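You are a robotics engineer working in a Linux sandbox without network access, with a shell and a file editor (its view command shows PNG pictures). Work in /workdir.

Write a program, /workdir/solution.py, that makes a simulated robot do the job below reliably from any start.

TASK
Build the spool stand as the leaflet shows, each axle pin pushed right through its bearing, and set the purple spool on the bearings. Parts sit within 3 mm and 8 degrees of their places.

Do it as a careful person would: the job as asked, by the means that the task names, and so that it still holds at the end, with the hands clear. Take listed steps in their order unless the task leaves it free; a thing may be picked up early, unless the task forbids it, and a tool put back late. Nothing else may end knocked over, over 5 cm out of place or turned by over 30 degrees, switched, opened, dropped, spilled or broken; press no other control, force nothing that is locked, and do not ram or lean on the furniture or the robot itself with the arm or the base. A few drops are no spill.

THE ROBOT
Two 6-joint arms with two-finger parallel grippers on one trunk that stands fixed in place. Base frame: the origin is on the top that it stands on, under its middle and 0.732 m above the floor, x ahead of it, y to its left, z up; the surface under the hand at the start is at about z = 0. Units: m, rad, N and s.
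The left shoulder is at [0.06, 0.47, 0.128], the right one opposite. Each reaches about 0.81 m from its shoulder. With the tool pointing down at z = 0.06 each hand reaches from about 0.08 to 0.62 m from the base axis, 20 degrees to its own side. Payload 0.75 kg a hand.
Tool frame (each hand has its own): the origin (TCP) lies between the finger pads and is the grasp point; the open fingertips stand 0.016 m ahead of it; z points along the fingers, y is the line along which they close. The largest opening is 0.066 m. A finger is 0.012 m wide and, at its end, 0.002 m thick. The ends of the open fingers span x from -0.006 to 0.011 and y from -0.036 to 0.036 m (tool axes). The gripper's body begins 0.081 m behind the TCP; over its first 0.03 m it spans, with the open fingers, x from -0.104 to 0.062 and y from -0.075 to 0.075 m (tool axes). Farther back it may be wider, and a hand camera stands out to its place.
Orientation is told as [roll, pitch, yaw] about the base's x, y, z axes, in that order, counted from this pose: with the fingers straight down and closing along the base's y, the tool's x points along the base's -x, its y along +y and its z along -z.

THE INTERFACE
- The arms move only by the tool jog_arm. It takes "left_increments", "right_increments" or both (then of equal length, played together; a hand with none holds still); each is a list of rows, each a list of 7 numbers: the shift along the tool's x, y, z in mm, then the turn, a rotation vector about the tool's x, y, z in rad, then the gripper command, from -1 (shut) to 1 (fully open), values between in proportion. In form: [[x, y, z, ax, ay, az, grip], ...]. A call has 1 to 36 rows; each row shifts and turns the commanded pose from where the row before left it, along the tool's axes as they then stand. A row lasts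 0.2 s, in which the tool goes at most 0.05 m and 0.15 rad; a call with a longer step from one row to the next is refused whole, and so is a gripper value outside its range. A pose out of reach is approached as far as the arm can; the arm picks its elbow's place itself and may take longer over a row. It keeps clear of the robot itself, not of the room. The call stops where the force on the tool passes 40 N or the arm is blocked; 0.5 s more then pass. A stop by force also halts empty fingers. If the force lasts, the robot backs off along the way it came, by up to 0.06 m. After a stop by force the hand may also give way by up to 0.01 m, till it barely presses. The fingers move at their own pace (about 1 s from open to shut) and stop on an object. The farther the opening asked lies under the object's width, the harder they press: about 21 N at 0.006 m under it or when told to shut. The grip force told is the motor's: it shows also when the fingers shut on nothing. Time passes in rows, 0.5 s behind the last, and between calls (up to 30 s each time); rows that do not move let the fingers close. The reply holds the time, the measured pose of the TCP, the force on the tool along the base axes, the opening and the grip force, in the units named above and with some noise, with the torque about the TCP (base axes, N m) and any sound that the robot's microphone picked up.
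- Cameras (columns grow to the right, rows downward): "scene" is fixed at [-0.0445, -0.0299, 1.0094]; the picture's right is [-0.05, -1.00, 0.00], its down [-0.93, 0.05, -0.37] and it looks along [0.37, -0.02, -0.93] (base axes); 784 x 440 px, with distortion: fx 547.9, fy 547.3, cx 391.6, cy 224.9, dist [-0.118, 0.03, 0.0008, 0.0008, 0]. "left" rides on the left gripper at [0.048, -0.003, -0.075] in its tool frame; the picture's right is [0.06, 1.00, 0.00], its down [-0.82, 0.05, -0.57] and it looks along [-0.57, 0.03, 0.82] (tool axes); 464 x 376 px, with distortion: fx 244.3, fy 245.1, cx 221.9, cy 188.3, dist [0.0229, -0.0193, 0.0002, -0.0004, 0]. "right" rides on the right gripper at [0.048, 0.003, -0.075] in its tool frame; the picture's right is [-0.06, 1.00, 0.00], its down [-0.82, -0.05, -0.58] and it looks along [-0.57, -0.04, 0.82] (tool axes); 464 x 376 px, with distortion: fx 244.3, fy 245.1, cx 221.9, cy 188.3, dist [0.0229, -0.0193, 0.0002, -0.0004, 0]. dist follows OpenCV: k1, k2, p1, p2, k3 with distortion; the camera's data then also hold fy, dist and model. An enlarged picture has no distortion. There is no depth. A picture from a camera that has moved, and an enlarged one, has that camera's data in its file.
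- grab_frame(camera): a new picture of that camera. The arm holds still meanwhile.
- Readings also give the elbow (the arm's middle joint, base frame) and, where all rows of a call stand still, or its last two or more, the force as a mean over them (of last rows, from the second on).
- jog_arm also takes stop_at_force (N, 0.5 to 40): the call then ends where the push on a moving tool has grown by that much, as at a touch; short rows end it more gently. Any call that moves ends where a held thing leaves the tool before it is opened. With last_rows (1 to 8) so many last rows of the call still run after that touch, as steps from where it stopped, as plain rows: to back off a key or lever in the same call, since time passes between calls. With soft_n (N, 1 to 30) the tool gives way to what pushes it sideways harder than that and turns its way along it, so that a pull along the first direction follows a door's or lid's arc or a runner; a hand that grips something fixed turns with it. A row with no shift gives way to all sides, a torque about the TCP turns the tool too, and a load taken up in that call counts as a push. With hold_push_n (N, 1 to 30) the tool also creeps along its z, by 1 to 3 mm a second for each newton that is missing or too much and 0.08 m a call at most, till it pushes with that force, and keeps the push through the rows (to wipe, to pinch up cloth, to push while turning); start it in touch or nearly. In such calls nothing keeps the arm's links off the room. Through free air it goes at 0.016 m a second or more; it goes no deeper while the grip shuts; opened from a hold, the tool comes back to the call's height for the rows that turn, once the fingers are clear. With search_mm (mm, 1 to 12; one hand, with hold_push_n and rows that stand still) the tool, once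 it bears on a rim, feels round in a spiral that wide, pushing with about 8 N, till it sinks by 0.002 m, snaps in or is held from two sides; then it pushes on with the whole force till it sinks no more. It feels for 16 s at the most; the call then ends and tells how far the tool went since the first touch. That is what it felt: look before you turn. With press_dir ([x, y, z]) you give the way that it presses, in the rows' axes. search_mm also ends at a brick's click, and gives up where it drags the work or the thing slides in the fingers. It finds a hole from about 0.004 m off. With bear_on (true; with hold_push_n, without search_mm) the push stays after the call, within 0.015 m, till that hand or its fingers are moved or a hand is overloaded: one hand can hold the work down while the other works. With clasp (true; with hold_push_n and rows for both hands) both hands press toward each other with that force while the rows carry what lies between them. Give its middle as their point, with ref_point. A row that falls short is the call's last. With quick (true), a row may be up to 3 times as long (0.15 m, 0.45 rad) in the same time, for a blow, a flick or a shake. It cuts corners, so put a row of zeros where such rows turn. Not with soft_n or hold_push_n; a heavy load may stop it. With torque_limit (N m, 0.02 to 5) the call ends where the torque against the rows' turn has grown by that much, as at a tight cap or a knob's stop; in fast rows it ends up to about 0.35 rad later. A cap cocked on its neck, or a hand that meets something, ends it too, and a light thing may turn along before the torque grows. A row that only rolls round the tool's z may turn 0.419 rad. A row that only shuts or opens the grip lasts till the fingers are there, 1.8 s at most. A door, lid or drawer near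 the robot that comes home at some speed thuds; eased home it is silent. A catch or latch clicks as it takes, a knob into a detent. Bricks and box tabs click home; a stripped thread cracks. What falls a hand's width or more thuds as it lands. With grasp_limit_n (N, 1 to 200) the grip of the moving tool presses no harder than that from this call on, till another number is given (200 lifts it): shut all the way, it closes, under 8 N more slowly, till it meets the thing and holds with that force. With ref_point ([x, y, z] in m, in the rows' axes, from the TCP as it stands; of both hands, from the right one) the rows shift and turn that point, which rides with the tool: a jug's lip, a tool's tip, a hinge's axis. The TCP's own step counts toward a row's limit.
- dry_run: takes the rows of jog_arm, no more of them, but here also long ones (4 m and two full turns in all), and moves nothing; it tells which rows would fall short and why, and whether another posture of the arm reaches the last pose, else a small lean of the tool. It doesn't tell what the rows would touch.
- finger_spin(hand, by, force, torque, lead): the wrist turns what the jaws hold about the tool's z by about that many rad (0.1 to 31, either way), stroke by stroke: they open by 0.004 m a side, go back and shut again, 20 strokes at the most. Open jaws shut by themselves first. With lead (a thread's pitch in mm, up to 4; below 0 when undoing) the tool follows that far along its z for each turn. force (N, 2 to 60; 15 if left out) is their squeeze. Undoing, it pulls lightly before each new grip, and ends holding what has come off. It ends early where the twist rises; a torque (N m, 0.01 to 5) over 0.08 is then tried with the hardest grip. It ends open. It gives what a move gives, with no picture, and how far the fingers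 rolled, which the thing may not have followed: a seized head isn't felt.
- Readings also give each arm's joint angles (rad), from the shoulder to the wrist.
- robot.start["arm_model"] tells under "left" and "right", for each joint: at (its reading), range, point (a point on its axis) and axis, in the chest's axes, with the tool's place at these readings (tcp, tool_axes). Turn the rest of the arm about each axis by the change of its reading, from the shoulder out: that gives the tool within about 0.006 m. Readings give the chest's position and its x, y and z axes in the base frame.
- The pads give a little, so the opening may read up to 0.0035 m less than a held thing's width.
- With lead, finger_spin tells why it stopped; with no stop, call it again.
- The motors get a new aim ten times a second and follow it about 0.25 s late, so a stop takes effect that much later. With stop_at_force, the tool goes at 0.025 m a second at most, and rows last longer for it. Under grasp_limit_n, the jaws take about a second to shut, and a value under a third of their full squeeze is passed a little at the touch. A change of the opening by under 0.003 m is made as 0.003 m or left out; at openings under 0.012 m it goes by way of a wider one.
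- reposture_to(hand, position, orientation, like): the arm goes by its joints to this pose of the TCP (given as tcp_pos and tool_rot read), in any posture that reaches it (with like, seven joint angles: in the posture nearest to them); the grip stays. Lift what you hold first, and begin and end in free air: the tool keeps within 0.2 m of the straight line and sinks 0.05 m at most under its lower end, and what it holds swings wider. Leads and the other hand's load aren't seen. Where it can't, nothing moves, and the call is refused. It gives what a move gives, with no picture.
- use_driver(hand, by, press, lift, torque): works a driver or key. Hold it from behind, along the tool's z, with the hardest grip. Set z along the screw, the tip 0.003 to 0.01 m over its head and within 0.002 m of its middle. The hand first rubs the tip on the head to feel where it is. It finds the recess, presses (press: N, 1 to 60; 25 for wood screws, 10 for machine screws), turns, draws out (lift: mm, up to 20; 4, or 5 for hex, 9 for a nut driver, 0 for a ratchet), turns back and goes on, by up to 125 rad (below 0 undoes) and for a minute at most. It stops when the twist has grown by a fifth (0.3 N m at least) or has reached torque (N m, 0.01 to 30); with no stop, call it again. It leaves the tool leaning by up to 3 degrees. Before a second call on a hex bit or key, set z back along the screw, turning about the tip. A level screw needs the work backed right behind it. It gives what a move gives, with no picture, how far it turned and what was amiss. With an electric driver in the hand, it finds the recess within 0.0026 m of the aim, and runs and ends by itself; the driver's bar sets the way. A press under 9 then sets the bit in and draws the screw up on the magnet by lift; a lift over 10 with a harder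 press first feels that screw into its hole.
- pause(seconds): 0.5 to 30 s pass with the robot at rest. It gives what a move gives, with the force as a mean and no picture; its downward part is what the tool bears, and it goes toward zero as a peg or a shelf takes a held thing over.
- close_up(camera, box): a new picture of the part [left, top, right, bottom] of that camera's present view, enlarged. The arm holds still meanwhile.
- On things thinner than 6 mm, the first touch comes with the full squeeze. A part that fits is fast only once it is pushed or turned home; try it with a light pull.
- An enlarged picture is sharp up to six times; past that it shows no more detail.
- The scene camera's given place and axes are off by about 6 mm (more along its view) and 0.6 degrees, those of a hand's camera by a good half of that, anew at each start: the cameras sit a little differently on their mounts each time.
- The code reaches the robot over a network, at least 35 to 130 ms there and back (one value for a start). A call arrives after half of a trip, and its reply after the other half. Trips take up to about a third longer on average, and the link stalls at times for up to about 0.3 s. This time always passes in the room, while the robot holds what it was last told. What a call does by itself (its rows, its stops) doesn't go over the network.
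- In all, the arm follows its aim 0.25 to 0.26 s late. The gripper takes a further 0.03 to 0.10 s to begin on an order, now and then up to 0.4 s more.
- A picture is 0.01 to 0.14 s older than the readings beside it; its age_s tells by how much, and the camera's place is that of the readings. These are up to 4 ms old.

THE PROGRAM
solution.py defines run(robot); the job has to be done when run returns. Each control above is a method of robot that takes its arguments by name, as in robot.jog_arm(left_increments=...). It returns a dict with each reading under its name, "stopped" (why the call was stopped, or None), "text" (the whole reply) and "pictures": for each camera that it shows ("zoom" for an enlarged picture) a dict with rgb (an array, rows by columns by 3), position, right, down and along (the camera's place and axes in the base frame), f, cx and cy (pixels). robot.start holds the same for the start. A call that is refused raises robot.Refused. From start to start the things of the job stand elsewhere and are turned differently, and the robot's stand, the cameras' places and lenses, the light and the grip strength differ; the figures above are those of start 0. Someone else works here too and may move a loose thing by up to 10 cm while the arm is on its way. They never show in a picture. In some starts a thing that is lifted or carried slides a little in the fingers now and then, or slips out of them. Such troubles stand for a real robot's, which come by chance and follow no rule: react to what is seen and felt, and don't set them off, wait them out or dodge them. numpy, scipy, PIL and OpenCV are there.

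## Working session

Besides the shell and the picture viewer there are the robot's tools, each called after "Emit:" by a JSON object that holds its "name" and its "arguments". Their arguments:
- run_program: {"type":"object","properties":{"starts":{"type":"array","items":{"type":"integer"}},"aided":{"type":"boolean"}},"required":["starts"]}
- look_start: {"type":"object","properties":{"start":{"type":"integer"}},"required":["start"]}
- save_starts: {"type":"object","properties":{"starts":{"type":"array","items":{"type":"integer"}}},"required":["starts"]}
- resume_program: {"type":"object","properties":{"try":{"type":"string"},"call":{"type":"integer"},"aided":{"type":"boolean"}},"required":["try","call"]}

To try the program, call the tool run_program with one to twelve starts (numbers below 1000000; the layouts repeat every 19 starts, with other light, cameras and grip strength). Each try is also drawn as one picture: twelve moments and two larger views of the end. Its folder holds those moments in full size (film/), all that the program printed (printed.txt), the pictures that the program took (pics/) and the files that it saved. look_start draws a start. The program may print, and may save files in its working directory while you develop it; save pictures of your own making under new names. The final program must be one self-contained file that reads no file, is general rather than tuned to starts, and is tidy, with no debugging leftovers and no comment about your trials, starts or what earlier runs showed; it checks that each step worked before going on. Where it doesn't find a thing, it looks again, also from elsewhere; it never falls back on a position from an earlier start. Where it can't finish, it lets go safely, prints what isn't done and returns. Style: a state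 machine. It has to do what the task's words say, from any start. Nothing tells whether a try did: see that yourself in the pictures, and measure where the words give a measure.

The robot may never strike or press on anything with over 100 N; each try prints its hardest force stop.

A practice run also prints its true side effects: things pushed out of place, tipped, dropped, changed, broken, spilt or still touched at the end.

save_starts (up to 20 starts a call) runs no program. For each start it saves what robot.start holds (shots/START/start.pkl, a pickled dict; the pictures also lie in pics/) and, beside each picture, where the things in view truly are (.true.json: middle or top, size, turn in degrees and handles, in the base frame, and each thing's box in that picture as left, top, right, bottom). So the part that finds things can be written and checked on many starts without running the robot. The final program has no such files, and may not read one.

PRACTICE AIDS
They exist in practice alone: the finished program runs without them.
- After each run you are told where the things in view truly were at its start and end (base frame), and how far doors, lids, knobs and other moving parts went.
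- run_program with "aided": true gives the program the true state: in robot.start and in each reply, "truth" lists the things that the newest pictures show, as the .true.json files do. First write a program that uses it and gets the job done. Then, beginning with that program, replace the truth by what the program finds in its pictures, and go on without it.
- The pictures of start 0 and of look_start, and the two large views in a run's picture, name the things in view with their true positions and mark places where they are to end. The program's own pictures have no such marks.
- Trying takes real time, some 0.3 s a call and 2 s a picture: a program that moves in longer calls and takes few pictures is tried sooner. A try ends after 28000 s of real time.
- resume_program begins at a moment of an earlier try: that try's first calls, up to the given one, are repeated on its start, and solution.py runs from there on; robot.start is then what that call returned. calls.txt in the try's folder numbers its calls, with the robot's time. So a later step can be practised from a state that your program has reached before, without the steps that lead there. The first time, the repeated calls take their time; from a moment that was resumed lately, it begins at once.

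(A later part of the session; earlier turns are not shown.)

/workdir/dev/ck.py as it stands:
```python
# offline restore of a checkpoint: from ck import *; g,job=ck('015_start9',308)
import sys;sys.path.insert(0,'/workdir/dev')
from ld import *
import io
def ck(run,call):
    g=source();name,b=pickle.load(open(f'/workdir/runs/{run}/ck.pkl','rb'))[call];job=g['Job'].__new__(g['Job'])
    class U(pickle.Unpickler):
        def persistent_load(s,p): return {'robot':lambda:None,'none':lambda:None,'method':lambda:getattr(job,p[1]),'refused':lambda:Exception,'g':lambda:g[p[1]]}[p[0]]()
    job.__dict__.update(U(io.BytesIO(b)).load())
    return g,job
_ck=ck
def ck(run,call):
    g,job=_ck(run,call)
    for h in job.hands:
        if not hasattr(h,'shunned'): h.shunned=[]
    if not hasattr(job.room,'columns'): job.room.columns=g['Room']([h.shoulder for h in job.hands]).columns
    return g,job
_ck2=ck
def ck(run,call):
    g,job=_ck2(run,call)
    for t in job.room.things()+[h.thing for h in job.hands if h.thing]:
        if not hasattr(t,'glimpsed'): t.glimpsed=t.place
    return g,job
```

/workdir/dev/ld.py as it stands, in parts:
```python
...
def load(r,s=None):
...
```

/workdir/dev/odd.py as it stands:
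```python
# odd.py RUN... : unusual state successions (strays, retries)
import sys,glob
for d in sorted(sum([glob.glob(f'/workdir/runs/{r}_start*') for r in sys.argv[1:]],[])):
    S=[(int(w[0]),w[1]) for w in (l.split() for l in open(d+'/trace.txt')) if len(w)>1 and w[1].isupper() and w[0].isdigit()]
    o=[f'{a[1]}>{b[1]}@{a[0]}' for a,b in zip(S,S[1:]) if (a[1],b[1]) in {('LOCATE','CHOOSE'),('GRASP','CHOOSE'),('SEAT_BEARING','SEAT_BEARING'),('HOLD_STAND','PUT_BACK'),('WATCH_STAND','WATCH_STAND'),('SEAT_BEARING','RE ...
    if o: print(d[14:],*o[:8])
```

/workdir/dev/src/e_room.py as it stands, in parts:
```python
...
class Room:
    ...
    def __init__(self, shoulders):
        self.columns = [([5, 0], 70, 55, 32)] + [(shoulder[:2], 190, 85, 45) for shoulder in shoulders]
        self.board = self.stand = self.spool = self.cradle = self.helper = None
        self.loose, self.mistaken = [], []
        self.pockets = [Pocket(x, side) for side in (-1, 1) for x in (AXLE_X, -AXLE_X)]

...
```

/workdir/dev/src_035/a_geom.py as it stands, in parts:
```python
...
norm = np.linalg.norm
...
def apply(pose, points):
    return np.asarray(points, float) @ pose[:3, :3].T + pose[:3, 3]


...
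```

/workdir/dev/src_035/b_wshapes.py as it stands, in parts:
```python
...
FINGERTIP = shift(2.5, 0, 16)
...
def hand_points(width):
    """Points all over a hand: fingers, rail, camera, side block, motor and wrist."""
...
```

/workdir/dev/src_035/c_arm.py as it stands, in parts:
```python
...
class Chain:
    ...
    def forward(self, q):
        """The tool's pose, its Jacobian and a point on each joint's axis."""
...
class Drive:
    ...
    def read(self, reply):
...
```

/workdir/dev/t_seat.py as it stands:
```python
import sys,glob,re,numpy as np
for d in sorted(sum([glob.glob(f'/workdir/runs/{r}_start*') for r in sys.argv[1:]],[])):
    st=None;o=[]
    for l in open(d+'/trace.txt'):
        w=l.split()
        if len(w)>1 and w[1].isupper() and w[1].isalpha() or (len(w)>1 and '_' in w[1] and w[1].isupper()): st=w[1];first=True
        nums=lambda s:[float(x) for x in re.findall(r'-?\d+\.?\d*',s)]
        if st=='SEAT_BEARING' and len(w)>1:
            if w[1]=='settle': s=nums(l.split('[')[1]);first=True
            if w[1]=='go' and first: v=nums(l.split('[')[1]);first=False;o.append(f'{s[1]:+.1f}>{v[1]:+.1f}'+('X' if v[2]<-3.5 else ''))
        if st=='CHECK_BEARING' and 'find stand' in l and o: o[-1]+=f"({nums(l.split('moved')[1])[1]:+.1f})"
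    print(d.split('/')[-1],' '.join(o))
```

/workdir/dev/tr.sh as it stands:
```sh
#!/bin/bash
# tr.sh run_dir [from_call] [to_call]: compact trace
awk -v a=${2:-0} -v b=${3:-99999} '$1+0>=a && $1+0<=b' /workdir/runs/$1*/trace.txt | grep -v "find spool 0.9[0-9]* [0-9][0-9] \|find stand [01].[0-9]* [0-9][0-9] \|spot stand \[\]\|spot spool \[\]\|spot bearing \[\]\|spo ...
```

Emit:
{"name": "run_program", "arguments": {"starts": [74,75,76,77,78,79,80,81,82,83,84,85]}}

```text
start 74: the program ran to its end; ended at 801 s after 496 calls; force stops 0; side effects: none; picture: runs/040_start74/film.png
truly, at the start (base frame, m): ball bearing middle [0.284, 0.315, 0.02], turned 0.0 degrees; axle pin middle [0.171, 0.315, 0.017], turned -90.0 degrees; ball bearing middle [0.284, 0.267, 0.02], turned 0.0 degrees; axle pin middle [0.171, 0.263, 0.017], turned -90.0 degrees; ball bearing middle [0.284, 0.219, 0.02], turned 0.0 degrees; axle pin middle [0.171, 0.211, 0.017], turned -90.0 degrees; ball bearing middle [0.284, 0.171, 0.02], turned 0.0 degrees; axle pin middle [0.171, 0.159, 0.017], turned -90.0 degrees; small filament spool middle [0.27, -0.14, 0.079], turned -14.0 degrees
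truly, at the end (base frame, m): axle pin middle [0.179, 0.056, 0.026], turned -180.0 degrees; ball bearing middle [0.178, 0.049, 0.026], turned -1.0 degrees; axle pin middle [0.251, 0.056, 0.026], turned -180.0 degrees; ball bearing middle [0.251, 0.049, 0.026], turned 0.0 degrees; axle pin middle [0.179, -0.005, 0.026], turned 0.0 degrees; ball bearing middle [0.179, 0.002, 0.026], turned 0.0 degrees; axle pin middle [0.252, -0.004, 0.026], turned 0.0 degrees; small filament spool middle [0.215, 0.027, 0.098], turned -89.0 degrees
Trouble in grasp: the left hand stopped: out of reach
The stand is built and the spool is on it.
calls 496

start 75: the program ran to its end; ended at 794 s after 480 calls; force stops 0; side effects: none; picture: runs/040_start75/film.png
truly, at the start (base frame, m): ball bearing middle [0.284, 0.315, 0.02], turned 0.0 degrees; axle pin middle [0.171, 0.315, 0.017], turned -90.0 degrees; ball bearing middle [0.284, 0.267, 0.02], turned 0.0 degrees; axle pin middle [0.171, 0.263, 0.017], turned -90.0 degrees; ball bearing middle [0.284, 0.219, 0.02], turned 0.0 degrees; axle pin middle [0.171, 0.211, 0.017], turned -90.0 degrees; ball bearing middle [0.284, 0.171, 0.02], turned 0.0 degrees; axle pin middle [0.171, 0.159, 0.017], turned -90.0 degrees; small filament spool middle [0.32, -0.239, 0.079], turned -83.0 degrees
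truly, at the end (base frame, m): ball bearing middle [0.253, 0.048, 0.026], turned 1.0 degrees; axle pin middle [0.253, 0.055, 0.026], turned -180.0 degrees; ball bearing middle [0.181, 0.001, 0.026], turned 0.0 degrees; axle pin middle [0.181, 0.054, 0.026], turned -180.0 degrees; axle pin middle [0.181, -0.006, 0.026], turned 0.0 degrees; ball bearing middle [0.181, 0.047, 0.026], turned -1.0 degrees; small filament spool middle [0.217, 0.024, 0.098], turned -90.0 degrees
Trouble in grasp: the left hand stopped: out of reach
Trouble in grasp: the left hand stopped: out of reach
The stand is built and the spool is on it.
calls 480

start 76: the program ran to its end; ended at 724 s after 480 calls; force stops 0; side effects: none; picture: runs/040_start76/film.png
truly, at the start (base frame, m): ball bearing middle [0.383, 0.315, 0.02], turned 0.0 degrees; axle pin middle [0.271, 0.315, 0.017], turned -90.0 degrees; ball bearing middle [0.383, 0.267, 0.02], turned 0.0 degrees; axle pin middle [0.271, 0.263, 0.017], turned -90.0 degrees; ball bearing middle [0.383, 0.219, 0.02], turned 0.0 degrees; axle pin middle [0.271, 0.211, 0.017], turned -90.0 degrees; ball bearing middle [0.383, 0.171, 0.02], turned 0.0 degrees; axle pin middle [0.271, 0.159, 0.017], turned -90.0 degrees; small filament spool middle [0.372, -0.214, 0.079], turned 7.0 degrees; stand base middle [0.315, 0.025, 0.022], turned -90.0 degrees; stand kit board middle [0.325, 0.025, 0.009], turned -90.0 degrees; spool stand leaflet middle [0.591, -0.045, 0.133], turned -90.0 degrees
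truly, at the end (base frame, m): ball bearing middle [0.354, 0.05, 0.026], turned -180.0 degrees; axle pin middle [0.281, 0.057, 0.026], turned -180.0 degrees; axle pin middle [0.354, 0.057, 0.026], turned -180.0 degrees; ball bearing middle [0.354, 0.003, 0.026], turned 1.0 degrees; axle pin middle [0.282, -0.004, 0.026], turned 0.0 degrees; ball bearing middle [0.281, 0.05, 0.026], turned 180.0 degrees; axle pin middle [0.354, -0.004, 0.026], turned 0.0 degrees; small filament spool middle [0.318, 0.025, 0.098], turned -90.0 degrees
The stand is built and the spool is on it.
calls 480

start 77: the program ran to its end; ended at 698 s after 432 calls; force stops 0; side effects: none; picture: runs/040_start77/film.png
truly, at the start (base frame, m): ball bearing middle [0.284, 0.315, 0.02], turned 0.0 degrees; axle pin middle [0.171, 0.315, 0.017], turned -90.0 degrees; ball bearing middle [0.284, 0.267, 0.02], turned 0.0 degrees; axle pin middle [0.171, 0.263, 0.017], turned -90.0 degrees; ball bearing middle [0.284, 0.219, 0.02], turned 0.0 degrees; axle pin middle [0.171, 0.211, 0.017], turned -90.0 degrees; ball bearing middle [0.284, 0.171, 0.02], turned 0.0 degrees; axle pin middle [0.171, 0.159, 0.017], turned -90.0 degrees; small filament spool middle [0.272, -0.284, 0.079], turned -26.0 degrees; spool stand leaflet middle [0.49, -0.013, 0.133], turned -89.0 degrees
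truly, at the end (base frame, m): ball bearing middle [0.18, 0.003, 0.026], turned 141.0 degrees; axle pin middle [0.181, 0.056, 0.026], turned 179.0 degrees; axle pin middle [0.254, 0.055, 0.026], turned 179.0 degrees; ball bearing middle [0.181, 0.049, 0.026], turned -1.0 degrees; axle pin middle [0.18, -0.004, 0.026], turned -1.0 degrees; ball bearing middle [0.254, 0.048, 0.026], turned -179.0 degrees; axle pin middle [0.253, -0.006, 0.026], turned -1.0 degrees; small filament spool middle [0.217, 0.025, 0.098], turned -91.0 degrees
Trouble in grasp: the left hand stopped: stopped in row 5 (left hand): the held thing left the tool; the commanded pose is now the measured one
The stand is built and the spool is on it.
calls 432

start 78: the program ran to its end; ended at 739 s after 448 calls; force stops 0; side effects: none; picture: runs/040_start78/film.png
truly, at the start (base frame, m): ball bearing middle [0.334, 0.265, 0.02], turned 0.0 degrees; axle pin middle [0.221, 0.265, 0.017], turned -90.0 degrees; ball bearing middle [0.334, 0.217, 0.02], turned 0.0 degrees; axle pin middle [0.221, 0.213, 0.017], turned -90.0 degrees; ball bearing middle [0.334, 0.169, 0.02], turned 0.0 degrees; axle pin middle [0.221, 0.161, 0.017], turned -90.0 degrees; ball bearing middle [0.334, 0.121, 0.02], turned 0.0 degrees; axle pin middle [0.221, 0.109, 0.017], turned -90.0 degrees; small filament spool middle [0.286, -0.176, 0.079], turned 127.0 degrees; stand base middle [0.265, -0.025, 0.022], turned -90.0 degrees; spool stand leaflet middle [0.539, -0.011, 0.133], turned -90.0 degrees; stand kit board middle [0.275, -0.025, 0.009], turned -90.0 degrees
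truly, at the end (base frame, m): ball bearing middle [0.229, 0.0, 0.026], turned 0.0 degrees; axle pin middle [0.229, 0.007, 0.026], turned 180.0 degrees; ball bearing middle [0.302, 0.0, 0.026], turned -1.0 degrees; axle pin middle [0.301, 0.007, 0.026], turned -180.0 degrees; ball bearing middle [0.229, -0.047, 0.026], turned 0.0 degrees; axle pin middle [0.229, -0.054, 0.026], turned 0.0 degrees; small filament spool middle [0.265, -0.023, 0.098], turned 90.0 degrees
The stand is built and the spool is on it.
calls 448

start 79: the program ran to its end; ended at 715 s after 459 calls; force stops 0; side effects: none; picture: runs/040_start79/film.png
truly, at the start (base frame, m): ball bearing middle [0.284, 0.315, 0.02], turned 0.0 degrees; axle pin middle [0.171, 0.315, 0.017], turned -90.0 degrees; ball bearing middle [0.284, 0.267, 0.02], turned 0.0 degrees; axle pin middle [0.171, 0.263, 0.017], turned -90.0 degrees; ball bearing middle [0.284, 0.219, 0.02], turned 0.0 degrees; axle pin middle [0.171, 0.211, 0.017], turned -90.0 degrees; ball bearing middle [0.284, 0.171, 0.02], turned 0.0 degrees; axle pin middle [0.171, 0.159, 0.017], turned -90.0 degrees; small filament spool middle [0.227, -0.233, 0.079], turned 8.0 degrees; stand base middle [0.215, 0.025, 0.022], turned -90.0 degrees; stand kit board middle [0.225, 0.025, 0.009], turned -90.0 degrees; spool stand leaflet middle [0.489, 0.025, 0.133], turned -90.0 degrees
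truly, at the end (base frame, m): ball bearing middle [0.181, 0.049, 0.026], turned 2.0 degrees; axle pin middle [0.181, 0.056, 0.026], turned 180.0 degrees; ball bearing middle [0.253, 0.002, 0.026], turned 179.0 degrees; axle pin middle [0.254, 0.055, 0.026], turned 179.0 degrees; ball bearing middle [0.254, 0.048, 0.026], turned -1.0 degrees; axle pin middle [0.181, -0.005, 0.026], turned 0.0 degrees; axle pin middle [0.253, -0.005, 0.026], turned -1.0 degrees; small filament spool middle [0.217, 0.024, 0.098], turned -91.0 degrees
Trouble in grasp: the left hand stopped: stopped in row 5 (left hand): the held thing left the tool; the commanded pose is now the measured one
The stand is built and the spool is on it.
calls 459

start 80: the program ran to its end; ended at 721 s after 458 calls; force stops 0; side effects: none; picture: runs/040_start80/film.png
truly, at the start (base frame, m): ball bearing middle [0.284, 0.265, 0.02], turned 0.0 degrees; axle pin middle [0.171, 0.265, 0.017], turned -90.0 degrees; ball bearing middle [0.284, 0.217, 0.02], turned 0.0 degrees; axle pin middle [0.171, 0.213, 0.017], turned -90.0 degrees; ball bearing middle [0.284, 0.169, 0.02], turned 0.0 degrees; axle pin middle [0.171, 0.161, 0.017], turned -90.0 degrees; ball bearing middle [0.284, 0.121, 0.02], turned 0.0 degrees; axle pin middle [0.171, 0.109, 0.017], turned -90.0 degrees; small filament spool middle [0.226, -0.191, 0.079], turned -97.0 degrees; spool stand leaflet middle [0.495, 0.014, 0.133], turned -89.0 degrees; stand base middle [0.215, -0.025, 0.022], turned -90.0 degrees; stand kit board middle [0.225, -0.025, 0.009], turned -90.0 degrees
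truly, at the end (base frame, m): ball bearing middle [0.255, -0.003, 0.026], turned 0.0 degrees; axle pin middle [0.182, 0.004, 0.026], turned 180.0 degrees; ball bearing middle [0.182, -0.049, 0.026], turned 0.0 degrees; axle pin middle [0.255, 0.004, 0.026], turned 180.0 degrees; axle pin middle [0.182, -0.056, 0.026], turned 0.0 degrees; ball bearing middle [0.182, -0.003, 0.026], turned -1.0 degrees; small filament spool middle [0.219, -0.025, 0.098], turned -90.0 degrees
The stand is built and the spool is on it.
calls 458

start 81: the program ran to its end; ended at 679 s after 441 calls; force stops 0; side effects: none; picture: runs/040_start81/film.png
truly, at the start (base frame, m): ball bearing middle [0.383, 0.265, 0.02], turned 0.0 degrees; axle pin middle [0.271, 0.265, 0.017], turned -90.0 degrees; ball bearing middle [0.383, 0.217, 0.02], turned 0.0 degrees; axle pin middle [0.271, 0.213, 0.017], turned -90.0 degrees; ball bearing middle [0.383, 0.169, 0.02], turned 0.0 degrees; axle pin middle [0.271, 0.161, 0.017], turned -90.0 degrees; ball bearing middle [0.384, 0.121, 0.02], turned 0.0 degrees; axle pin middle [0.271, 0.109, 0.017], turned -90.0 degrees; small filament spool middle [0.348, -0.339, 0.079], turned 66.0 degrees; stand base middle [0.315, -0.025, 0.022], turned -90.0 degrees; stand kit board middle [0.325, -0.025, 0.009], turned -90.0 degrees; spool stand leaflet middle [0.595, 0.07, 0.133], turned -89.0 degrees
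truly, at the end (base frame, m): ball bearing middle [0.353, -0.003, 0.026], turned -2.0 degrees; axle pin middle [0.28, 0.004, 0.026], turned 180.0 degrees; ball bearing middle [0.28, -0.049, 0.026], turned -180.0 degrees; axle pin middle [0.353, 0.004, 0.026], turned 180.0 degrees; ball bearing middle [0.352, -0.05, 0.026], turned -1.0 degrees; axle pin middle [0.28, -0.056, 0.026], turned 0.0 degrees; ball bearing middle [0.28, -0.003, 0.026], turned -1.0 degrees; axle pin middle [0.352, -0.056, 0.026], turned 0.0 degrees; small filament spool middle [0.316, -0.025, 0.098], turned 90.0 degrees
The stand is built and the spool is on it.
calls 441

start 82: the program ran to its end; ended at 690 s after 431 calls; force stops 0; side effects: none; picture: runs/040_start82/film.png
truly, at the start (base frame, m): ball bearing middle [0.334, 0.265, 0.02], turned 0.0 degrees; axle pin middle [0.221, 0.265, 0.017], turned -90.0 degrees; ball bearing middle [0.334, 0.217, 0.02], turned 0.0 degrees; axle pin middle [0.221, 0.213, 0.017], turned -90.0 degrees; ball bearing middle [0.334, 0.169, 0.02], turned 0.0 degrees; axle pin middle [0.221, 0.161, 0.017], turned -90.0 degrees; ball bearing middle [0.334, 0.121, 0.02], turned 0.0 degrees; axle pin middle [0.221, 0.109, 0.017], turned -90.0 degrees; small filament spool middle [0.313, -0.169, 0.079], turned 165.0 degrees; stand base middle [0.265, -0.025, 0.022], turned -90.0 degrees; stand kit board middle [0.275, -0.025, 0.009], turned -90.0 degrees; spool stand leaflet middle [0.538, -0.01, 0.133], turned -90.0 degrees
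truly, at the end (base frame, m): ball bearing middle [0.304, -0.002, 0.026], turned 0.0 degrees; axle pin middle [0.231, 0.005, 0.026], turned 180.0 degrees; ball bearing middle [0.231, -0.048, 0.026], turned 6.0 degrees; axle pin middle [0.304, 0.005, 0.026], turned -180.0 degrees; axle pin middle [0.231, -0.055, 0.026], turned 0.0 degrees; ball bearing middle [0.231, -0.002, 0.026], turned 0.0 degrees; axle pin middle [0.304, -0.055, 0.026], turned 0.0 degrees; small filament spool middle [0.268, -0.026, 0.098], turned 90.0 degrees
The stand is built and the spool is on it.
calls 431

start 83: the program ran to its end; ended at 750 s after 478 calls; force stops 0; side effects: none; picture: runs/040_start83/film.png
truly, at the start (base frame, m): ball bearing middle [0.383, 0.315, 0.02], turned 0.0 degrees; axle pin middle [0.271, 0.315, 0.017], turned -90.0 degrees; ball bearing middle [0.383, 0.267, 0.02], turned 0.0 degrees; axle pin middle [0.271, 0.263, 0.017], turned -90.0 degrees; ball bearing middle [0.383, 0.219, 0.02], turned 0.0 degrees; axle pin middle [0.271, 0.211, 0.017], turned -90.0 degrees; ball bearing middle [0.383, 0.171, 0.02], turned 0.0 degrees; axle pin middle [0.271, 0.159, 0.017], turned -90.0 degrees; small filament spool middle [0.428, -0.22, 0.079], turned 1.0 degrees; stand base middle [0.315, 0.025, 0.022], turned -90.0 degrees; stand kit board middle [0.325, 0.025, 0.009], turned -90.0 degrees; spool stand leaflet middle [0.595, 0.012, 0.133], turned -92.0 degrees
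truly, at the end (base frame, m): ball bearing middle [0.354, 0.047, 0.026], turned 0.0 degrees; axle pin middle [0.281, 0.054, 0.026], turned 180.0 degrees; axle pin middle [0.354, 0.054, 0.026], turned 180.0 degrees; ball bearing middle [0.354, 0.0, 0.026], turned 1.0 degrees; axle pin middle [0.281, -0.007, 0.026], turned 0.0 degrees; ball bearing middle [0.281, 0.047, 0.026], turned -1.0 degrees; axle pin middle [0.354, -0.006, 0.026], turned 0.0 degrees; small filament spool middle [0.318, 0.023, 0.098], turned -90.0 degrees
The stand is built and the spool is on it.
calls 478

start 84: the program ran to its end; ended at 720 s after 456 calls; force stops 0; side effects: none; picture: runs/040_start84/film.png
truly, at the start (base frame, m): ball bearing middle [0.284, 0.265, 0.02], turned 0.0 degrees; axle pin middle [0.171, 0.265, 0.017], turned -90.0 degrees; ball bearing middle [0.284, 0.217, 0.02], turned 0.0 degrees; axle pin middle [0.171, 0.213, 0.017], turned -90.0 degrees; ball bearing middle [0.284, 0.169, 0.02], turned 0.0 degrees; axle pin middle [0.171, 0.161, 0.017], turned -90.0 degrees; ball bearing middle [0.284, 0.121, 0.02], turned 0.0 degrees; axle pin middle [0.171, 0.109, 0.017], turned -90.0 degrees; small filament spool middle [0.23, -0.191, 0.079], turned 61.0 degrees; stand base middle [0.215, -0.025, 0.022], turned -90.0 degrees; stand kit board middle [0.225, -0.025, 0.009], turned -90.0 degrees; spool stand leaflet middle [0.491, 0.016, 0.133], turned -89.0 degrees
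truly, at the end (base frame, m): ball bearing middle [0.182, -0.003, 0.026], turned -1.0 degrees; axle pin middle [0.182, 0.004, 0.026], turned 179.0 degrees; ball bearing middle [0.255, -0.003, 0.026], turned -1.0 degrees; axle pin middle [0.255, 0.003, 0.026], turned 179.0 degrees; ball bearing middle [0.181, -0.049, 0.026], turned -1.0 degrees; axle pin middle [0.181, -0.056, 0.026], turned -1.0 degrees; small filament spool middle [0.218, -0.025, 0.098], turned 89.0 degrees
The stand is built and the spool is on it.
calls 456

start 85: the program ran to its end; ended at 689 s after 431 calls; force stops 0; side effects: none; picture: runs/040_start85/film.png
truly, at the start (base frame, m): ball bearing middle [0.333, 0.265, 0.02], turned 0.0 degrees; axle pin middle [0.221, 0.265, 0.017], turned -90.0 degrees; ball bearing middle [0.333, 0.217, 0.02], turned 0.0 degrees; axle pin middle [0.221, 0.213, 0.017], turned -90.0 degrees; ball bearing middle [0.333, 0.169, 0.02], turned 0.0 degrees; axle pin middle [0.221, 0.161, 0.017], turned -90.0 degrees; ball bearing middle [0.334, 0.121, 0.02], turned 0.0 degrees; axle pin middle [0.221, 0.109, 0.017], turned -90.0 degrees; small filament spool middle [0.289, -0.156, 0.079], turned 85.0 degrees; stand base middle [0.265, -0.025, 0.022], turned -90.0 degrees; stand kit board middle [0.275, -0.025, 0.009], turned -90.0 degrees; spool stand leaflet middle [0.542, -0.017, 0.133], turned -91.0 degrees
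truly, at the end (base frame, m): ball bearing middle [0.231, 0.0, 0.026], turned -1.0 degrees; axle pin middle [0.231, 0.007, 0.026], turned 180.0 degrees; ball bearing middle [0.303, 0.0, 0.026], turned 0.0 degrees; axle pin middle [0.303, 0.006, 0.026], turned 180.0 degrees; ball bearing middle [0.23, -0.047, 0.026], turned 0.0 degrees; axle pin middle [0.231, -0.054, 0.026], turned 0.0 degrees; small filament spool middle [0.267, -0.024, 0.098], turned 90.0 degrees
The stand is built and the spool is on it.
calls 431
```

```bash
cd /workdir; export OMP_NUM_THREADS=1; python dev/odd.py 040; python dev/t_seat.py 040 | tail -14; for s in 74 75; do grep -B7 -A1 "out of reach" runs/040_start$s/trace.txt | cut -c1-170; done; python - <<'E'
import sys;sys.path.insert(0,'dev')
from ld import *
for s in (74,75):
    st,log,P=load(40,s)
    for e in log:
        if 'out of reach' in e[3].get('text',''): print(s,e[0],len(e[2].get('left_increments',[])),e[3]['text'][:330],e[3]['left_joint angles'],e[3]['left_tcp_pos'],e[3]['left_tool_rot'])
print(st['arm_model']['left']['range'])
E
```

```text
040_start74 LOCATE>CHOOSE@100 LOCATE>CHOOSE@105 LOCATE>CHOOSE@140 GRASP>RECOVER@386
040_start75 LOCATE>CHOOSE@63 LOCATE>CHOOSE@281 GRASP>RECOVER@358 GRASP>RECOVER@371
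040_start76 LOCATE>CHOOSE@148 LOCATE>CHOOSE@180 LOCATE>CHOOSE@244 LOCATE>CHOOSE@333 LOCATE>CHOOSE@388
040_start77 LOCATE>CHOOSE@61 GRASP>RECOVER@101
040_start78 LOCATE>CHOOSE@147 LOCATE>CHOOSE@361
040_start79 GRASP>RECOVER@74 LOCATE>CHOOSE@165 LOCATE>CHOOSE@241 LOCATE>CHOOSE@312 LOCATE>CHOOSE@367
040_start80 LOCATE>CHOOSE@113 LOCATE>CHOOSE@309 LOCATE>CHOOSE@367
040_start83 LOCATE>CHOOSE@38 LOCATE>CHOOSE@144 LOCATE>CHOOSE@174 LOCATE>CHOOSE@240 LOCATE>CHOOSE@303 LOCATE>CHOOSE@320 LOCATE>CHOOSE@371
040_start84 LOCATE>CHOOSE@160
040_start85 LOCATE>CHOOSE@214 LOCATE>CHOOSE@231 LOCATE>CHOOSE@293 LOCATE>CHOOSE@344
040_start74 -0.4>-0.9(+0.8) +0.1>-0.1(+0.2) +0.2>+0.1(+0.2) -0.3>-0.5(+0.7)
040_start75 +0.2>+0.9(+0.2) -0.2>-0.7(+0.5) -0.1>+0.1(+0.1) +0.2>+2.1X +0.4>+0.1(-0.1)
040_start76 -0.4>+1.1(-0.7) -0.0>+0.2(-0.2) -0.0>+0.5(-0.1) -0.5>-1.2(+0.8)
040_start77 -0.1>+0.4(-0.2) +0.2>-1.6(+1.2) +0.2>+0.5(-0.2) +0.4>+0.1(+0.2)
040_start78 -0.8>+0.2(-0.3) -0.5>+0.1(-0.6) -0.2>-1.7(+1.2) -0.3>-0.4(+0.3)
040_start79 -0.0>-0.4(+0.3) +0.4>+0.1(+0.3) -0.4>-0.4(+0.5) +0.3>-0.8(+0.7)
040_start80 +0.6>+0.3(-0.2) +0.4>-1.4(+1.4) -0.3>-0.6(+0.2) +0.3>-0.3(+0.2)
040_start81 -0.2>-1.5(+0.7) -0.1>-1.0(+0.8) -0.7>-0.7(+0.4) -0.2>-0.1(+0.1)
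040_start82 +0.4>-0.5(+0.7) -0.1>-0.6(+0.8) +1.3>+0.4(-0.0) +0.1>-0.2(+0.1)
040_start83 +0.4>-0.4(+0.2) -0.4>+1.9X +0.2>+2.1X -0.5>-0.5(+0.9) +0.0>+0.1(+0.0) -0.2>+0.2(-0.5)
040_start84 -0.4>+0.3(-0.3) +0.2>-0.9(+0.8) -0.1>+0.6(-0.5) -0.3>-1.2(+0.9)
040_start85 +0.3>+0.3(-0.2) -0.1>-1.0(+1.0) +0.1>+0.4(-0.0) +0.2>+0.3(-0.4)
382    spot stand []
382    find spool 0.95 41 at [ 253.7 -202.9   79.     0.     0.     0.5] moved [ 0.3 -0.3 -0.   0.   0.   0.5]
382 ASSIGN left t 
382 LOCATE left t 
386    spot pin [(177, 315, 17, -90)]
386    find pin 1.0 177 at [176.7 315.3  16.   -0.5   1.4 -90.5] moved [-0.   0.  -0.6 -1.2  0.6 -0.5]
386 GRASP left t 
387   !! Trouble('the left hand stopped: out of reach')
387 RECOVER left t 624.5
354    spot stand []
354    find spool 1.0 31 at [ 329.8 -242.8   79.     0.     0.     7.7] moved [ 2.3 -2.2  0.   0.   0.  -2.3]
354 ASSIGN left t 
354 LOCATE left t 
358    spot pin [(118, 314, 17, -75)]
358    find pin 1.0 179 at [117.7 314.3  16.7  -0.2   1.  -79.3] moved [ 0.1  0.1  0.1 -0.7  0.6 -4.3]
358 GRASP left t 
359   !! Trouble('the left hand stopped: out of reach')
359 RECOVER left t 577.4
--
367    find stand 0.87 48 at [221.3  23.    9.   -0.   -0.1   0.9] moved [ 2.  -0.6  0.  -0.  -0.1  0.9]
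367    find spool 1.0 31 at [ 329.8 -242.8   79.     0.     0.     7.7] moved [ 1.9 -1.8  0.   0.   0.  -2.3]
367 ASSIGN left t 
367 LOCATE left t 
371    spot pin [(117, 313, 17, -75)]
371    find pin 1.0 182 at [117.5 313.1  16.7  -0.4   1.1 -79.4] moved [ 0.2  0.1  0.1 -0.9  0.6 -4.4]
371 GRASP left t 
372   !! Trouble('the left hand stopped: out of reach')
372 RECOVER left t 602.9
74 387 32 t: 624.5
left_tcp_pos: [0.1597, 0.3187, 0.0537]
left_tool_rot: [-0.03, 0.365, 3.096]
left_wrist_force: [-1.7, 0.0, 6.7]
left_ft_torque: [0.14, 0.06, 0.1]
left_width: 0.0321
left_grasp_force: 0.0
left_joint angles: [1.389, -0.464, 0.0, 2.691, -0.464, 0.916, -1.506]
left_elbow: [0.045, 0.55, 0.4231]
left hand out of reach, approac [1.389, -0.464, 0.0, 2.691, -0.464, 0.916, -1.506] [0.1597, 0.3187, 0.0537] [-0.03, 0.365, 3.096]
75 359 34 t: 577.4
left_tcp_pos: [0.1039, 0.3148, 0.0698]
left_tool_rot: [-0.005, 0.383, -2.957]
left_wrist_force: [-2.4, 0.4, 7.7]
left_ft_torque: [0.35, -0.05, 0.15]
left_width: 0.032
left_grasp_force: 0.0
left_joint angles: [1.742, -0.443, 0.0, 2.615, -0.393, 1.145, -1.021]
left_elbow: [0.0729, 0.5442, 0.425]
left hand out of reach, ap [1.742, -0.443, 0.0, 2.615, -0.393, 1.145, -1.021] [0.1039, 0.3148, 0.0698] [-0.005, 0.383, -2.957]
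75 372 30 t: 602.9
left_tcp_pos: [0.1104, 0.3204, 0.0638]
left_tool_rot: [-0.049, -0.527, -2.943]
left_wrist_force: [2.8, 0.7, 6.7]
left_ft_torque: [0.23, 0.2, -0.16]
left_width: 0.032
left_grasp_force: 0.2
left_joint angles: [0.747, -0.265, 0.0, 2.552, 0.41, 1.25, -2.419]
left_elbow: [0.0439, 0.485, 0.4331]
left hand out of reach, approa [0.747, -0.265, 0.0, 2.552, 0.41, 1.25, -2.419] [0.1104, 0.3204, 0.0638] [-0.049, -0.527, -2.943]
[[-3.05433, 3.05433], [-1.81514, 1.22173], [0.0, 0.0], [0.03491, 3.10669], [-3.05433, 3.05433], [-1.8326, 2.19911], [-3.05433, 3.05433]]
```

```bash
cd /workdir; export OMP_NUM_THREADS=1; python - <<'E'
import sys;sys.path.insert(0,'dev')
from ld import *
for s in (74,75):
    st,log,P=load(40,s)
    for e in log:
        t=e[3].get('text','')
        if 'out of reach' in t: print(s,e[0],t[t.index('left hand out of reach'):][:400], e[3]['stopped'])
E
dev/tr.sh 040_start75 372 392 | cut -c1-150; grep -l "out of reach" runs/0{3,4}*/printed.txt
```

```text
74 387 left hand out of reach, approached as far as the arm can: row 30 (row 30: the arm would meet the robot's body; short by 0.004 m and 0.0 rad)
right_tcp_pos: [0.2739, -0.4713, 0.252]
right_tool_rot: [-0.014, 0.023, -0.011]
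right_wrist_force: [0.0, -0.1, -0.2]
right_ft_torque: [-0.05, 0.02, 0.0]
right_width: 0.066
right_grasp_force: 0.1
right_joint angles: [0.005, -0.461, 0.0, 1.937, -0.014, 1.689, 0 None
75 359 left hand out of reach, approached as far as the arm can: row 32 (row 32: the arm would meet the robot's body; short by 0.019 m and 0.0 rad)
right_tcp_pos: [0.2771, -0.4644, 0.2517]
right_tool_rot: [0.042, 0.009, -0.025]
right_wrist_force: [0.0, 0.0, -0.1]
right_ft_torque: [0.04, 0.03, 0.0]
right_width: 0.066
right_grasp_force: 0.1
right_joint angles: [-0.014, -0.461, 0.0, 1.937, 0.042, 1.672, 0.0 None
75 372 left hand out of reach, approached as far as the arm can: row 28 (row 28: the arm would meet the robot's body; short by 0.012 m and 0.0 rad)
right_tcp_pos: [0.2779, -0.4649, 0.2531]
right_tool_rot: [0.037, 0.007, -0.026]
right_wrist_force: [0.0, -0.5, -2.6]
right_ft_torque: [0.04, -0.1, 0.02]
right_width: 0.066
right_grasp_force: 0.0
right_joint angles: [-0.01, -0.457, 0.0, 1.93, 0.038, 1.676, 0.0 None
372 !! Trouble('the left hand stopped: out of reach')
372 RECOVER left t 602.9
373 grip 32 -> 32.0
374 go [1.2 -1.2 0.2 0 -0.3 0 ] w 32.0 [-4.6 3.3 -1.9]
374 SURVEY left t 605.5
379 find spool 1.0 31 at [329.8 -242.8 79 0 0 7.7] moved [2.3 -2.2 0 0 0 -2.3]
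380 find spool 1.0 31 at [329.8 -242.8 79 0 0 7.7] moved [1.7 -1.8 0 0 0 -2.3]
380 LOCATE left t 
384 spot pin [(117, 313, 17, -75)]
384 find pin 1.0 181 at [117.6 312.9 16.6 -0.3 1.1 -79.4] moved [0.2 0.1 0.1 -0.9 0.6 -4.4]
384 GRASP left t 
386 settle True [0.1 0 -0.8 -0.2 -0.1 -0.2] q [0.72 -0.13 2.59 0.44 1.1 0.62]
387 grip 0 -> 13.9
388 go [-0.2 -0.8 -0.7 -0.2 -0.1 -0.2] w 13.9 [2.4 0.7 -1.9]
388 RELAY left t 628.8
390 settle True [0.8 0.5 0.7 -0.1 -0.1 0.2] q [1.34 0.55 1.49 0.12 1.63 0.26]
391 go [-0.3 0.1 -1.2 -0 0 0.1] w 13.9 [-1.5 7.7 -2.5]
392 grip 32 -> 32.0
runs/040_start74/printed.txt
runs/040_start75/printed.txt
```

```bash
cd /workdir; export OMP_NUM_THREADS=1; cat > /tmp/t.py <<'E'
import sys;sys.path.insert(0,'/workdir/dev')
from ck import *
for s,c0,c in((74,386,387),(75,358,359),(75,371,372),(75,384,386)):
    g,job=ck(f'040_start{s}',c0);globals().update(g)
    st,log,P=load(40,s);h=job.hands[0];h.read(log[c-1][3])
    pts=apply(h.chain.forward(h.q)[0]@FINGERTIP,hand_points(32));d=norm(pts[:,:2]-h.shoulder[:2],axis=1)
    low=pts[:,2]<190
    i=np.argmin(np.where(low,d,1e9));j=np.argmin(np.where(~low,d,1e9))
    print(s,c,'low',d[i].round(),pts[i].round(),hand_points(32)[i],'high',d[j].round(),pts[j].round(),hand_points(32)[j],h.q, h.chain.forward(h.q)[2][4].round())
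E
python /tmp/t.py
```

```text
74 387 low 92.0 [112. 394. 137.] [ -20.  -76. -110.] high 112.0 [ 67. 358. 195.] [ -40.  -40. -181.] [ 1.39 -0.47  2.69 -0.46  0.92 -1.51] [ 88. 316. 240.]
75 359 low 85.0 [ 76. 386. 166.] [  20.  -76. -110.] high 121.0 [ 84. 351. 204.] [  36.  -40. -145.] [ 1.74 -0.44  2.62 -0.39  1.15 -1.02] [ 31. 300. 255.]
75 372 low 94.0 [118. 396. 136.] [-20. -76. -86.] high 134.0 [136. 360. 196.] [ -40.  -40. -145.] [ 0.75 -0.26  2.55  0.41  1.25 -2.42] [211. 331. 236.]
75 386 low 96.0 [119. 395. 103.] [ 20.  76. -86.] high 146.0 [159. 363. 192.] [  36.   40. -181.] [ 0.72 -0.13  2.59  0.44  1.1   0.62] [216. 332. 201.]
```

```bash
cd /workdir; export OMP_NUM_THREADS=1; sed -i 's/(shoulder\[:2\], 190, 85, 45)/(shoulder[:2], 190, 93, 45)/' dev/src/e_room.py; cd dev; cat t_plan.py | head -40; timeout 500 python t_plan.py 2>&1 | tail -22 | cut -c1-200
```

```text
from ck import *
from layouts import *
import time
g,job=ck('022_start0',420);globals().update({k:v for k,v in g.items() if k[0]!='_'})
room=job.room;room.loose=[];room.helper=job.helper=None
for h in job.hands: h.take(None,None)
for i in range(19):
    bx,by=BX[i];sx,sy,a=SP[i];t=time.time()
    room.stand.place=shift(bx,by,9);room.board=shift(bx+10,by,9);room.spool.place=shift(bx+sx,by+sy,79)@turn(z=rad(a-90));room.cradle=None
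    for p in room.pockets: p.has_pin=p.pin_home=False
    way=job.spool_in_the_way()
    if way: room.spool.place=shift(bx+30,by-230,79)
    out=[]
    for j,p in enumerate(room.pockets):
        f=job.fitting(p);p.has_pin=True
        out.append('-' if not f else f"{f[0].name[0]}{[k for k,G in enumerate(PIN_GRIPS) if G is f[1]][0]}h{[k for k,G in enumerate(holds(p)) if np.allclose(G,f[2])][0]} e{job.ease(f[0],room.stand.place@p.hole@f[1],[room.stand],26):.1f}")
    print(i,bx,by,way,out,round(time.time()-t,1))
0 315 25 True ['r1h4 e1.0', 'r1h4 e1.0', 'l0h49 e1.0', 'l0h45 e1.0'] 0.5
1 215 25 False ['r0h2 e1.0', 'r0h2 e1.0', 'l0h36 e1.0', 'l0h31 e1.0'] 0.3
2 265 -25 True ['r1h4 e1.0', 'r1h5 e1.0', 'l0h74 e1.0', 'l0h40 e1.0'] 0.4
3 215 25 False ['r1h12 e1.0', 'r1h4 e0.8', 'l0h36 e1.0', 'l0h45 e1.0'] 0.5
4 215 -25 True ['r1h4 e1.0', 'r1h4 e0.9', 'l0h74 e1.0', 'l0h45 e1.0'] 0.8
5 315 -25 False ['r0h2 e1.0', 'r0h2 e1.0', 'l0h31 e1.0', 'l0h31 e1.0'] 0.3
6 265 -25 True ['r1h4 e1.0', 'r1h5 e1.0', 'l0h74 e1.0', 'l0h40 e1.0'] 0.4
7 315 25 False ['r0h2 e1.0', 'r0h2 e1.0', 'l0h31 e1.0', 'l0h31 e1.0'] 0.3
8 215 -25 True ['r1h4 e1.0', 'r1h4 e0.9', 'l0h74 e1.0', 'l0h45 e1.0'] 0.4
9 265 -25 True ['r1h4 e1.0', 'r1h5 e1.0', 'l0h74 e1.0', 'l0h40 e1.0'] 0.4
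10 265 25 True ['r1h4 e1.0', 'r1h5 e1.0', 'l0h49 e1.0', 'l0h45 e1.0'] 0.3
11 365 -25 True ['r1h4 e1.0', 'r1h4 e1.0', 'l0h57 e1.0', 'l0h40 e1.0'] 0.3
12 215 -25 False ['r0h2 e1.0', 'r1h4 e0.9', 'l0h36 e1.0', 'l0h31 e1.0'] 0.4
13 365 -25 True ['r1h4 e1.0', 'r1h4 e1.0', 'l0h57 e1.0', 'l0h40 e1.0'] 0.3
14 315 25 False ['r1h4 e1.0', 'r1h4 e1.0', 'l0h36 e1.0', 'l0h45 e1.0'] 1.0
15 265 -25 True ['r1h4 e1.0', 'r1h5 e1.0', 'l0h74 e1.0', 'l0h40 e1.0'] 0.9
16 365 25 False ['r1h4 e0.8', 'r1h4 e1.0', 'l0h36 e1.0', 'l0h40 e1.0'] 0.4
17 215 25 True ['r1h12 e1.0', 'r1h4 e0.8', 'l0h49 e1.0', 'l0h45 e1.0'] 0.3
18 215 25 False ['r0h2 e1.0', 'r0h2 e1.0', 'l0h36 e1.0', 'l0h31 e1.0'] 0.4
```

```bash
cd /workdir; for s in 76 83 85; do echo == $s; grep -h "spot pin\|LOCATE\|SEARCH" runs/040_start$s/trace.txt | tail -32 | cut -c1-130 | tr -s ' ' | paste -sd'|' | cut -c1-1300; done
```

```text
== 76
31 SEARCH None t |41 LOCATE left t |62 LOCATE left t |83 LOCATE left t |114 LOCATE right t |131 SEARCH right t |148 LOCATE left t |153 LOCATE left t |176 SEARCH left t |179 spot pin [(264, 157, 23, 'up'), (262, 210, 23, 'up'), (265, 263, 23, 'up'), (264, 315, 23, 'up')]|180 LOCATE left t |184 spot pin [(270, 158, 17, -90)]|185 LOCATE left t |189 spot pin [(268, 157, 17, -90)]|198 LOCATE right t |203 spot pin [(221, -44, 17, 0)]|244 LOCATE left t |249 spot pin [(270, 210, 17, -90)]|250 LOCATE left t |254 spot pin [(269, 209, 17, -90)]|263 LOCATE right t |268 spot pin [(221, -42, 17, 0)]|333 LOCATE left t |338 spot pin [(271, 262, 17, -90)]|339 LOCATE left t |343 spot pin [(269, 261, 17, -90)]|388 LOCATE left t |392 spot pin [(271, 315, 17, -90)]|393 LOCATE left t |397 spot pin [(269, 314, 17, -90)]|441 LOCATE right t 
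== 83
127 SEARCH left t |144 LOCATE left t |149 LOCATE left t |170 SEARCH left t |173 spot pin [(259, 209, 23, 'up'), (261, 158, 23, 'up'), (259, 263, 23, 'up'), (258, 315, 23, 'up')]|174 LOCATE left t |178 spot pin [(267, 157, 17, -90)]|179 LOCATE left t |183 spot pin [(265, 156, 17, -90)]|192 LOCATE right t |197 spot pin [(219, -44, 17, 0)]|240 LOCATE left t |245 spot pin [(268, 209, 17, -90)]|246 LOCATE left t |250 spot pin [(267, 208, 17, -90)]|259 LOCATE right t |264 spot pin [(220, -45, 17, 0)]|303 LOCATE left t |308 spot pin []|312 spot pin []|316 spot pin []|317 SEARCH left t |319 spot pin [(279, -14, 23, 'up'), (351, -14, 23, 'up'), (213, 207, 23, 'up'), (258, 315, 23, 'up')]|320 LOCATE left t |324 spot pin [(222, 206, 17, -105)]|325 LOCATE left t |329 spot pin [(219, 205, 17, -105)]|371 LOCATE left t |375 spot pin [(269, 314, 17, -90)]|376 LOCATE left t |380 spot pin [(268, 313, 17, -90)]|423 LOCATE right t 
== 85
36 LOCATE right t |50 SEARCH right t |56 LOCATE left t |76 SEARCH left t |87 LOCATE left t |109 LOCATE left t |129 LOCATE left t |148 SEARCH left t |151 spot pin [(214, 109, 17, -90), (213, 161, 17, -90), (208, 214, 23, 'up'), (206, 265, 23, 'up')]|152 LOCATE left t |156 spot pin [(217, 104, 17, -90)]|165 LOCATE right t |170 spot pin [(165, 46, 17, 30)]|214 LOCATE left t |219 spot pin []|223 spot pin []|227 spot pin []|228 SEARCH left t |230 spot pin [(167, 75, 23, 'up'), (208, 214, 23, 'up'), (206, 266, 23, 'up'), (304, -76, 23, 'up')]|231 LOCATE left t |235 spot pin [(175, 70, 17, -135)]|236 LOCATE right t |241 spot pin [(174, 73, 17, -135)]|293 LOCATE left t |298 spot pin [(220, 208, 17, -90)]|299 LOCATE left t |303 spot pin [(218, 208, 17, -90)]|344 LOCATE left t |348 spot pin [(221, 261, 17, -90)]|349 LOCATE left t |353 spot pin [(219, 260, 17, -90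)]|393 LOCATE right t 
```

```bash
cd /workdir; ls runs/040_start80 runs/040_start80/film; python -c "
from PIL import Image
im=Image.open('runs/040_start80/film.png');print(im.size)"
```

```text
runs/040_start80:
calls.txt
ck.pkl
film
film.png
fits.pkl
pics
printed.txt
rec.pkl
solution.py
trace.txt

runs/040_start80/film:
00_0s.png
01_46s.png
02_85s.png
03_116s.png
04_171s.png
05_231s.png
06_313s.png
07_386s.png
08_468s.png
09_541s.png
10_611s.png
11_721s.png
(1280, 1000)
```

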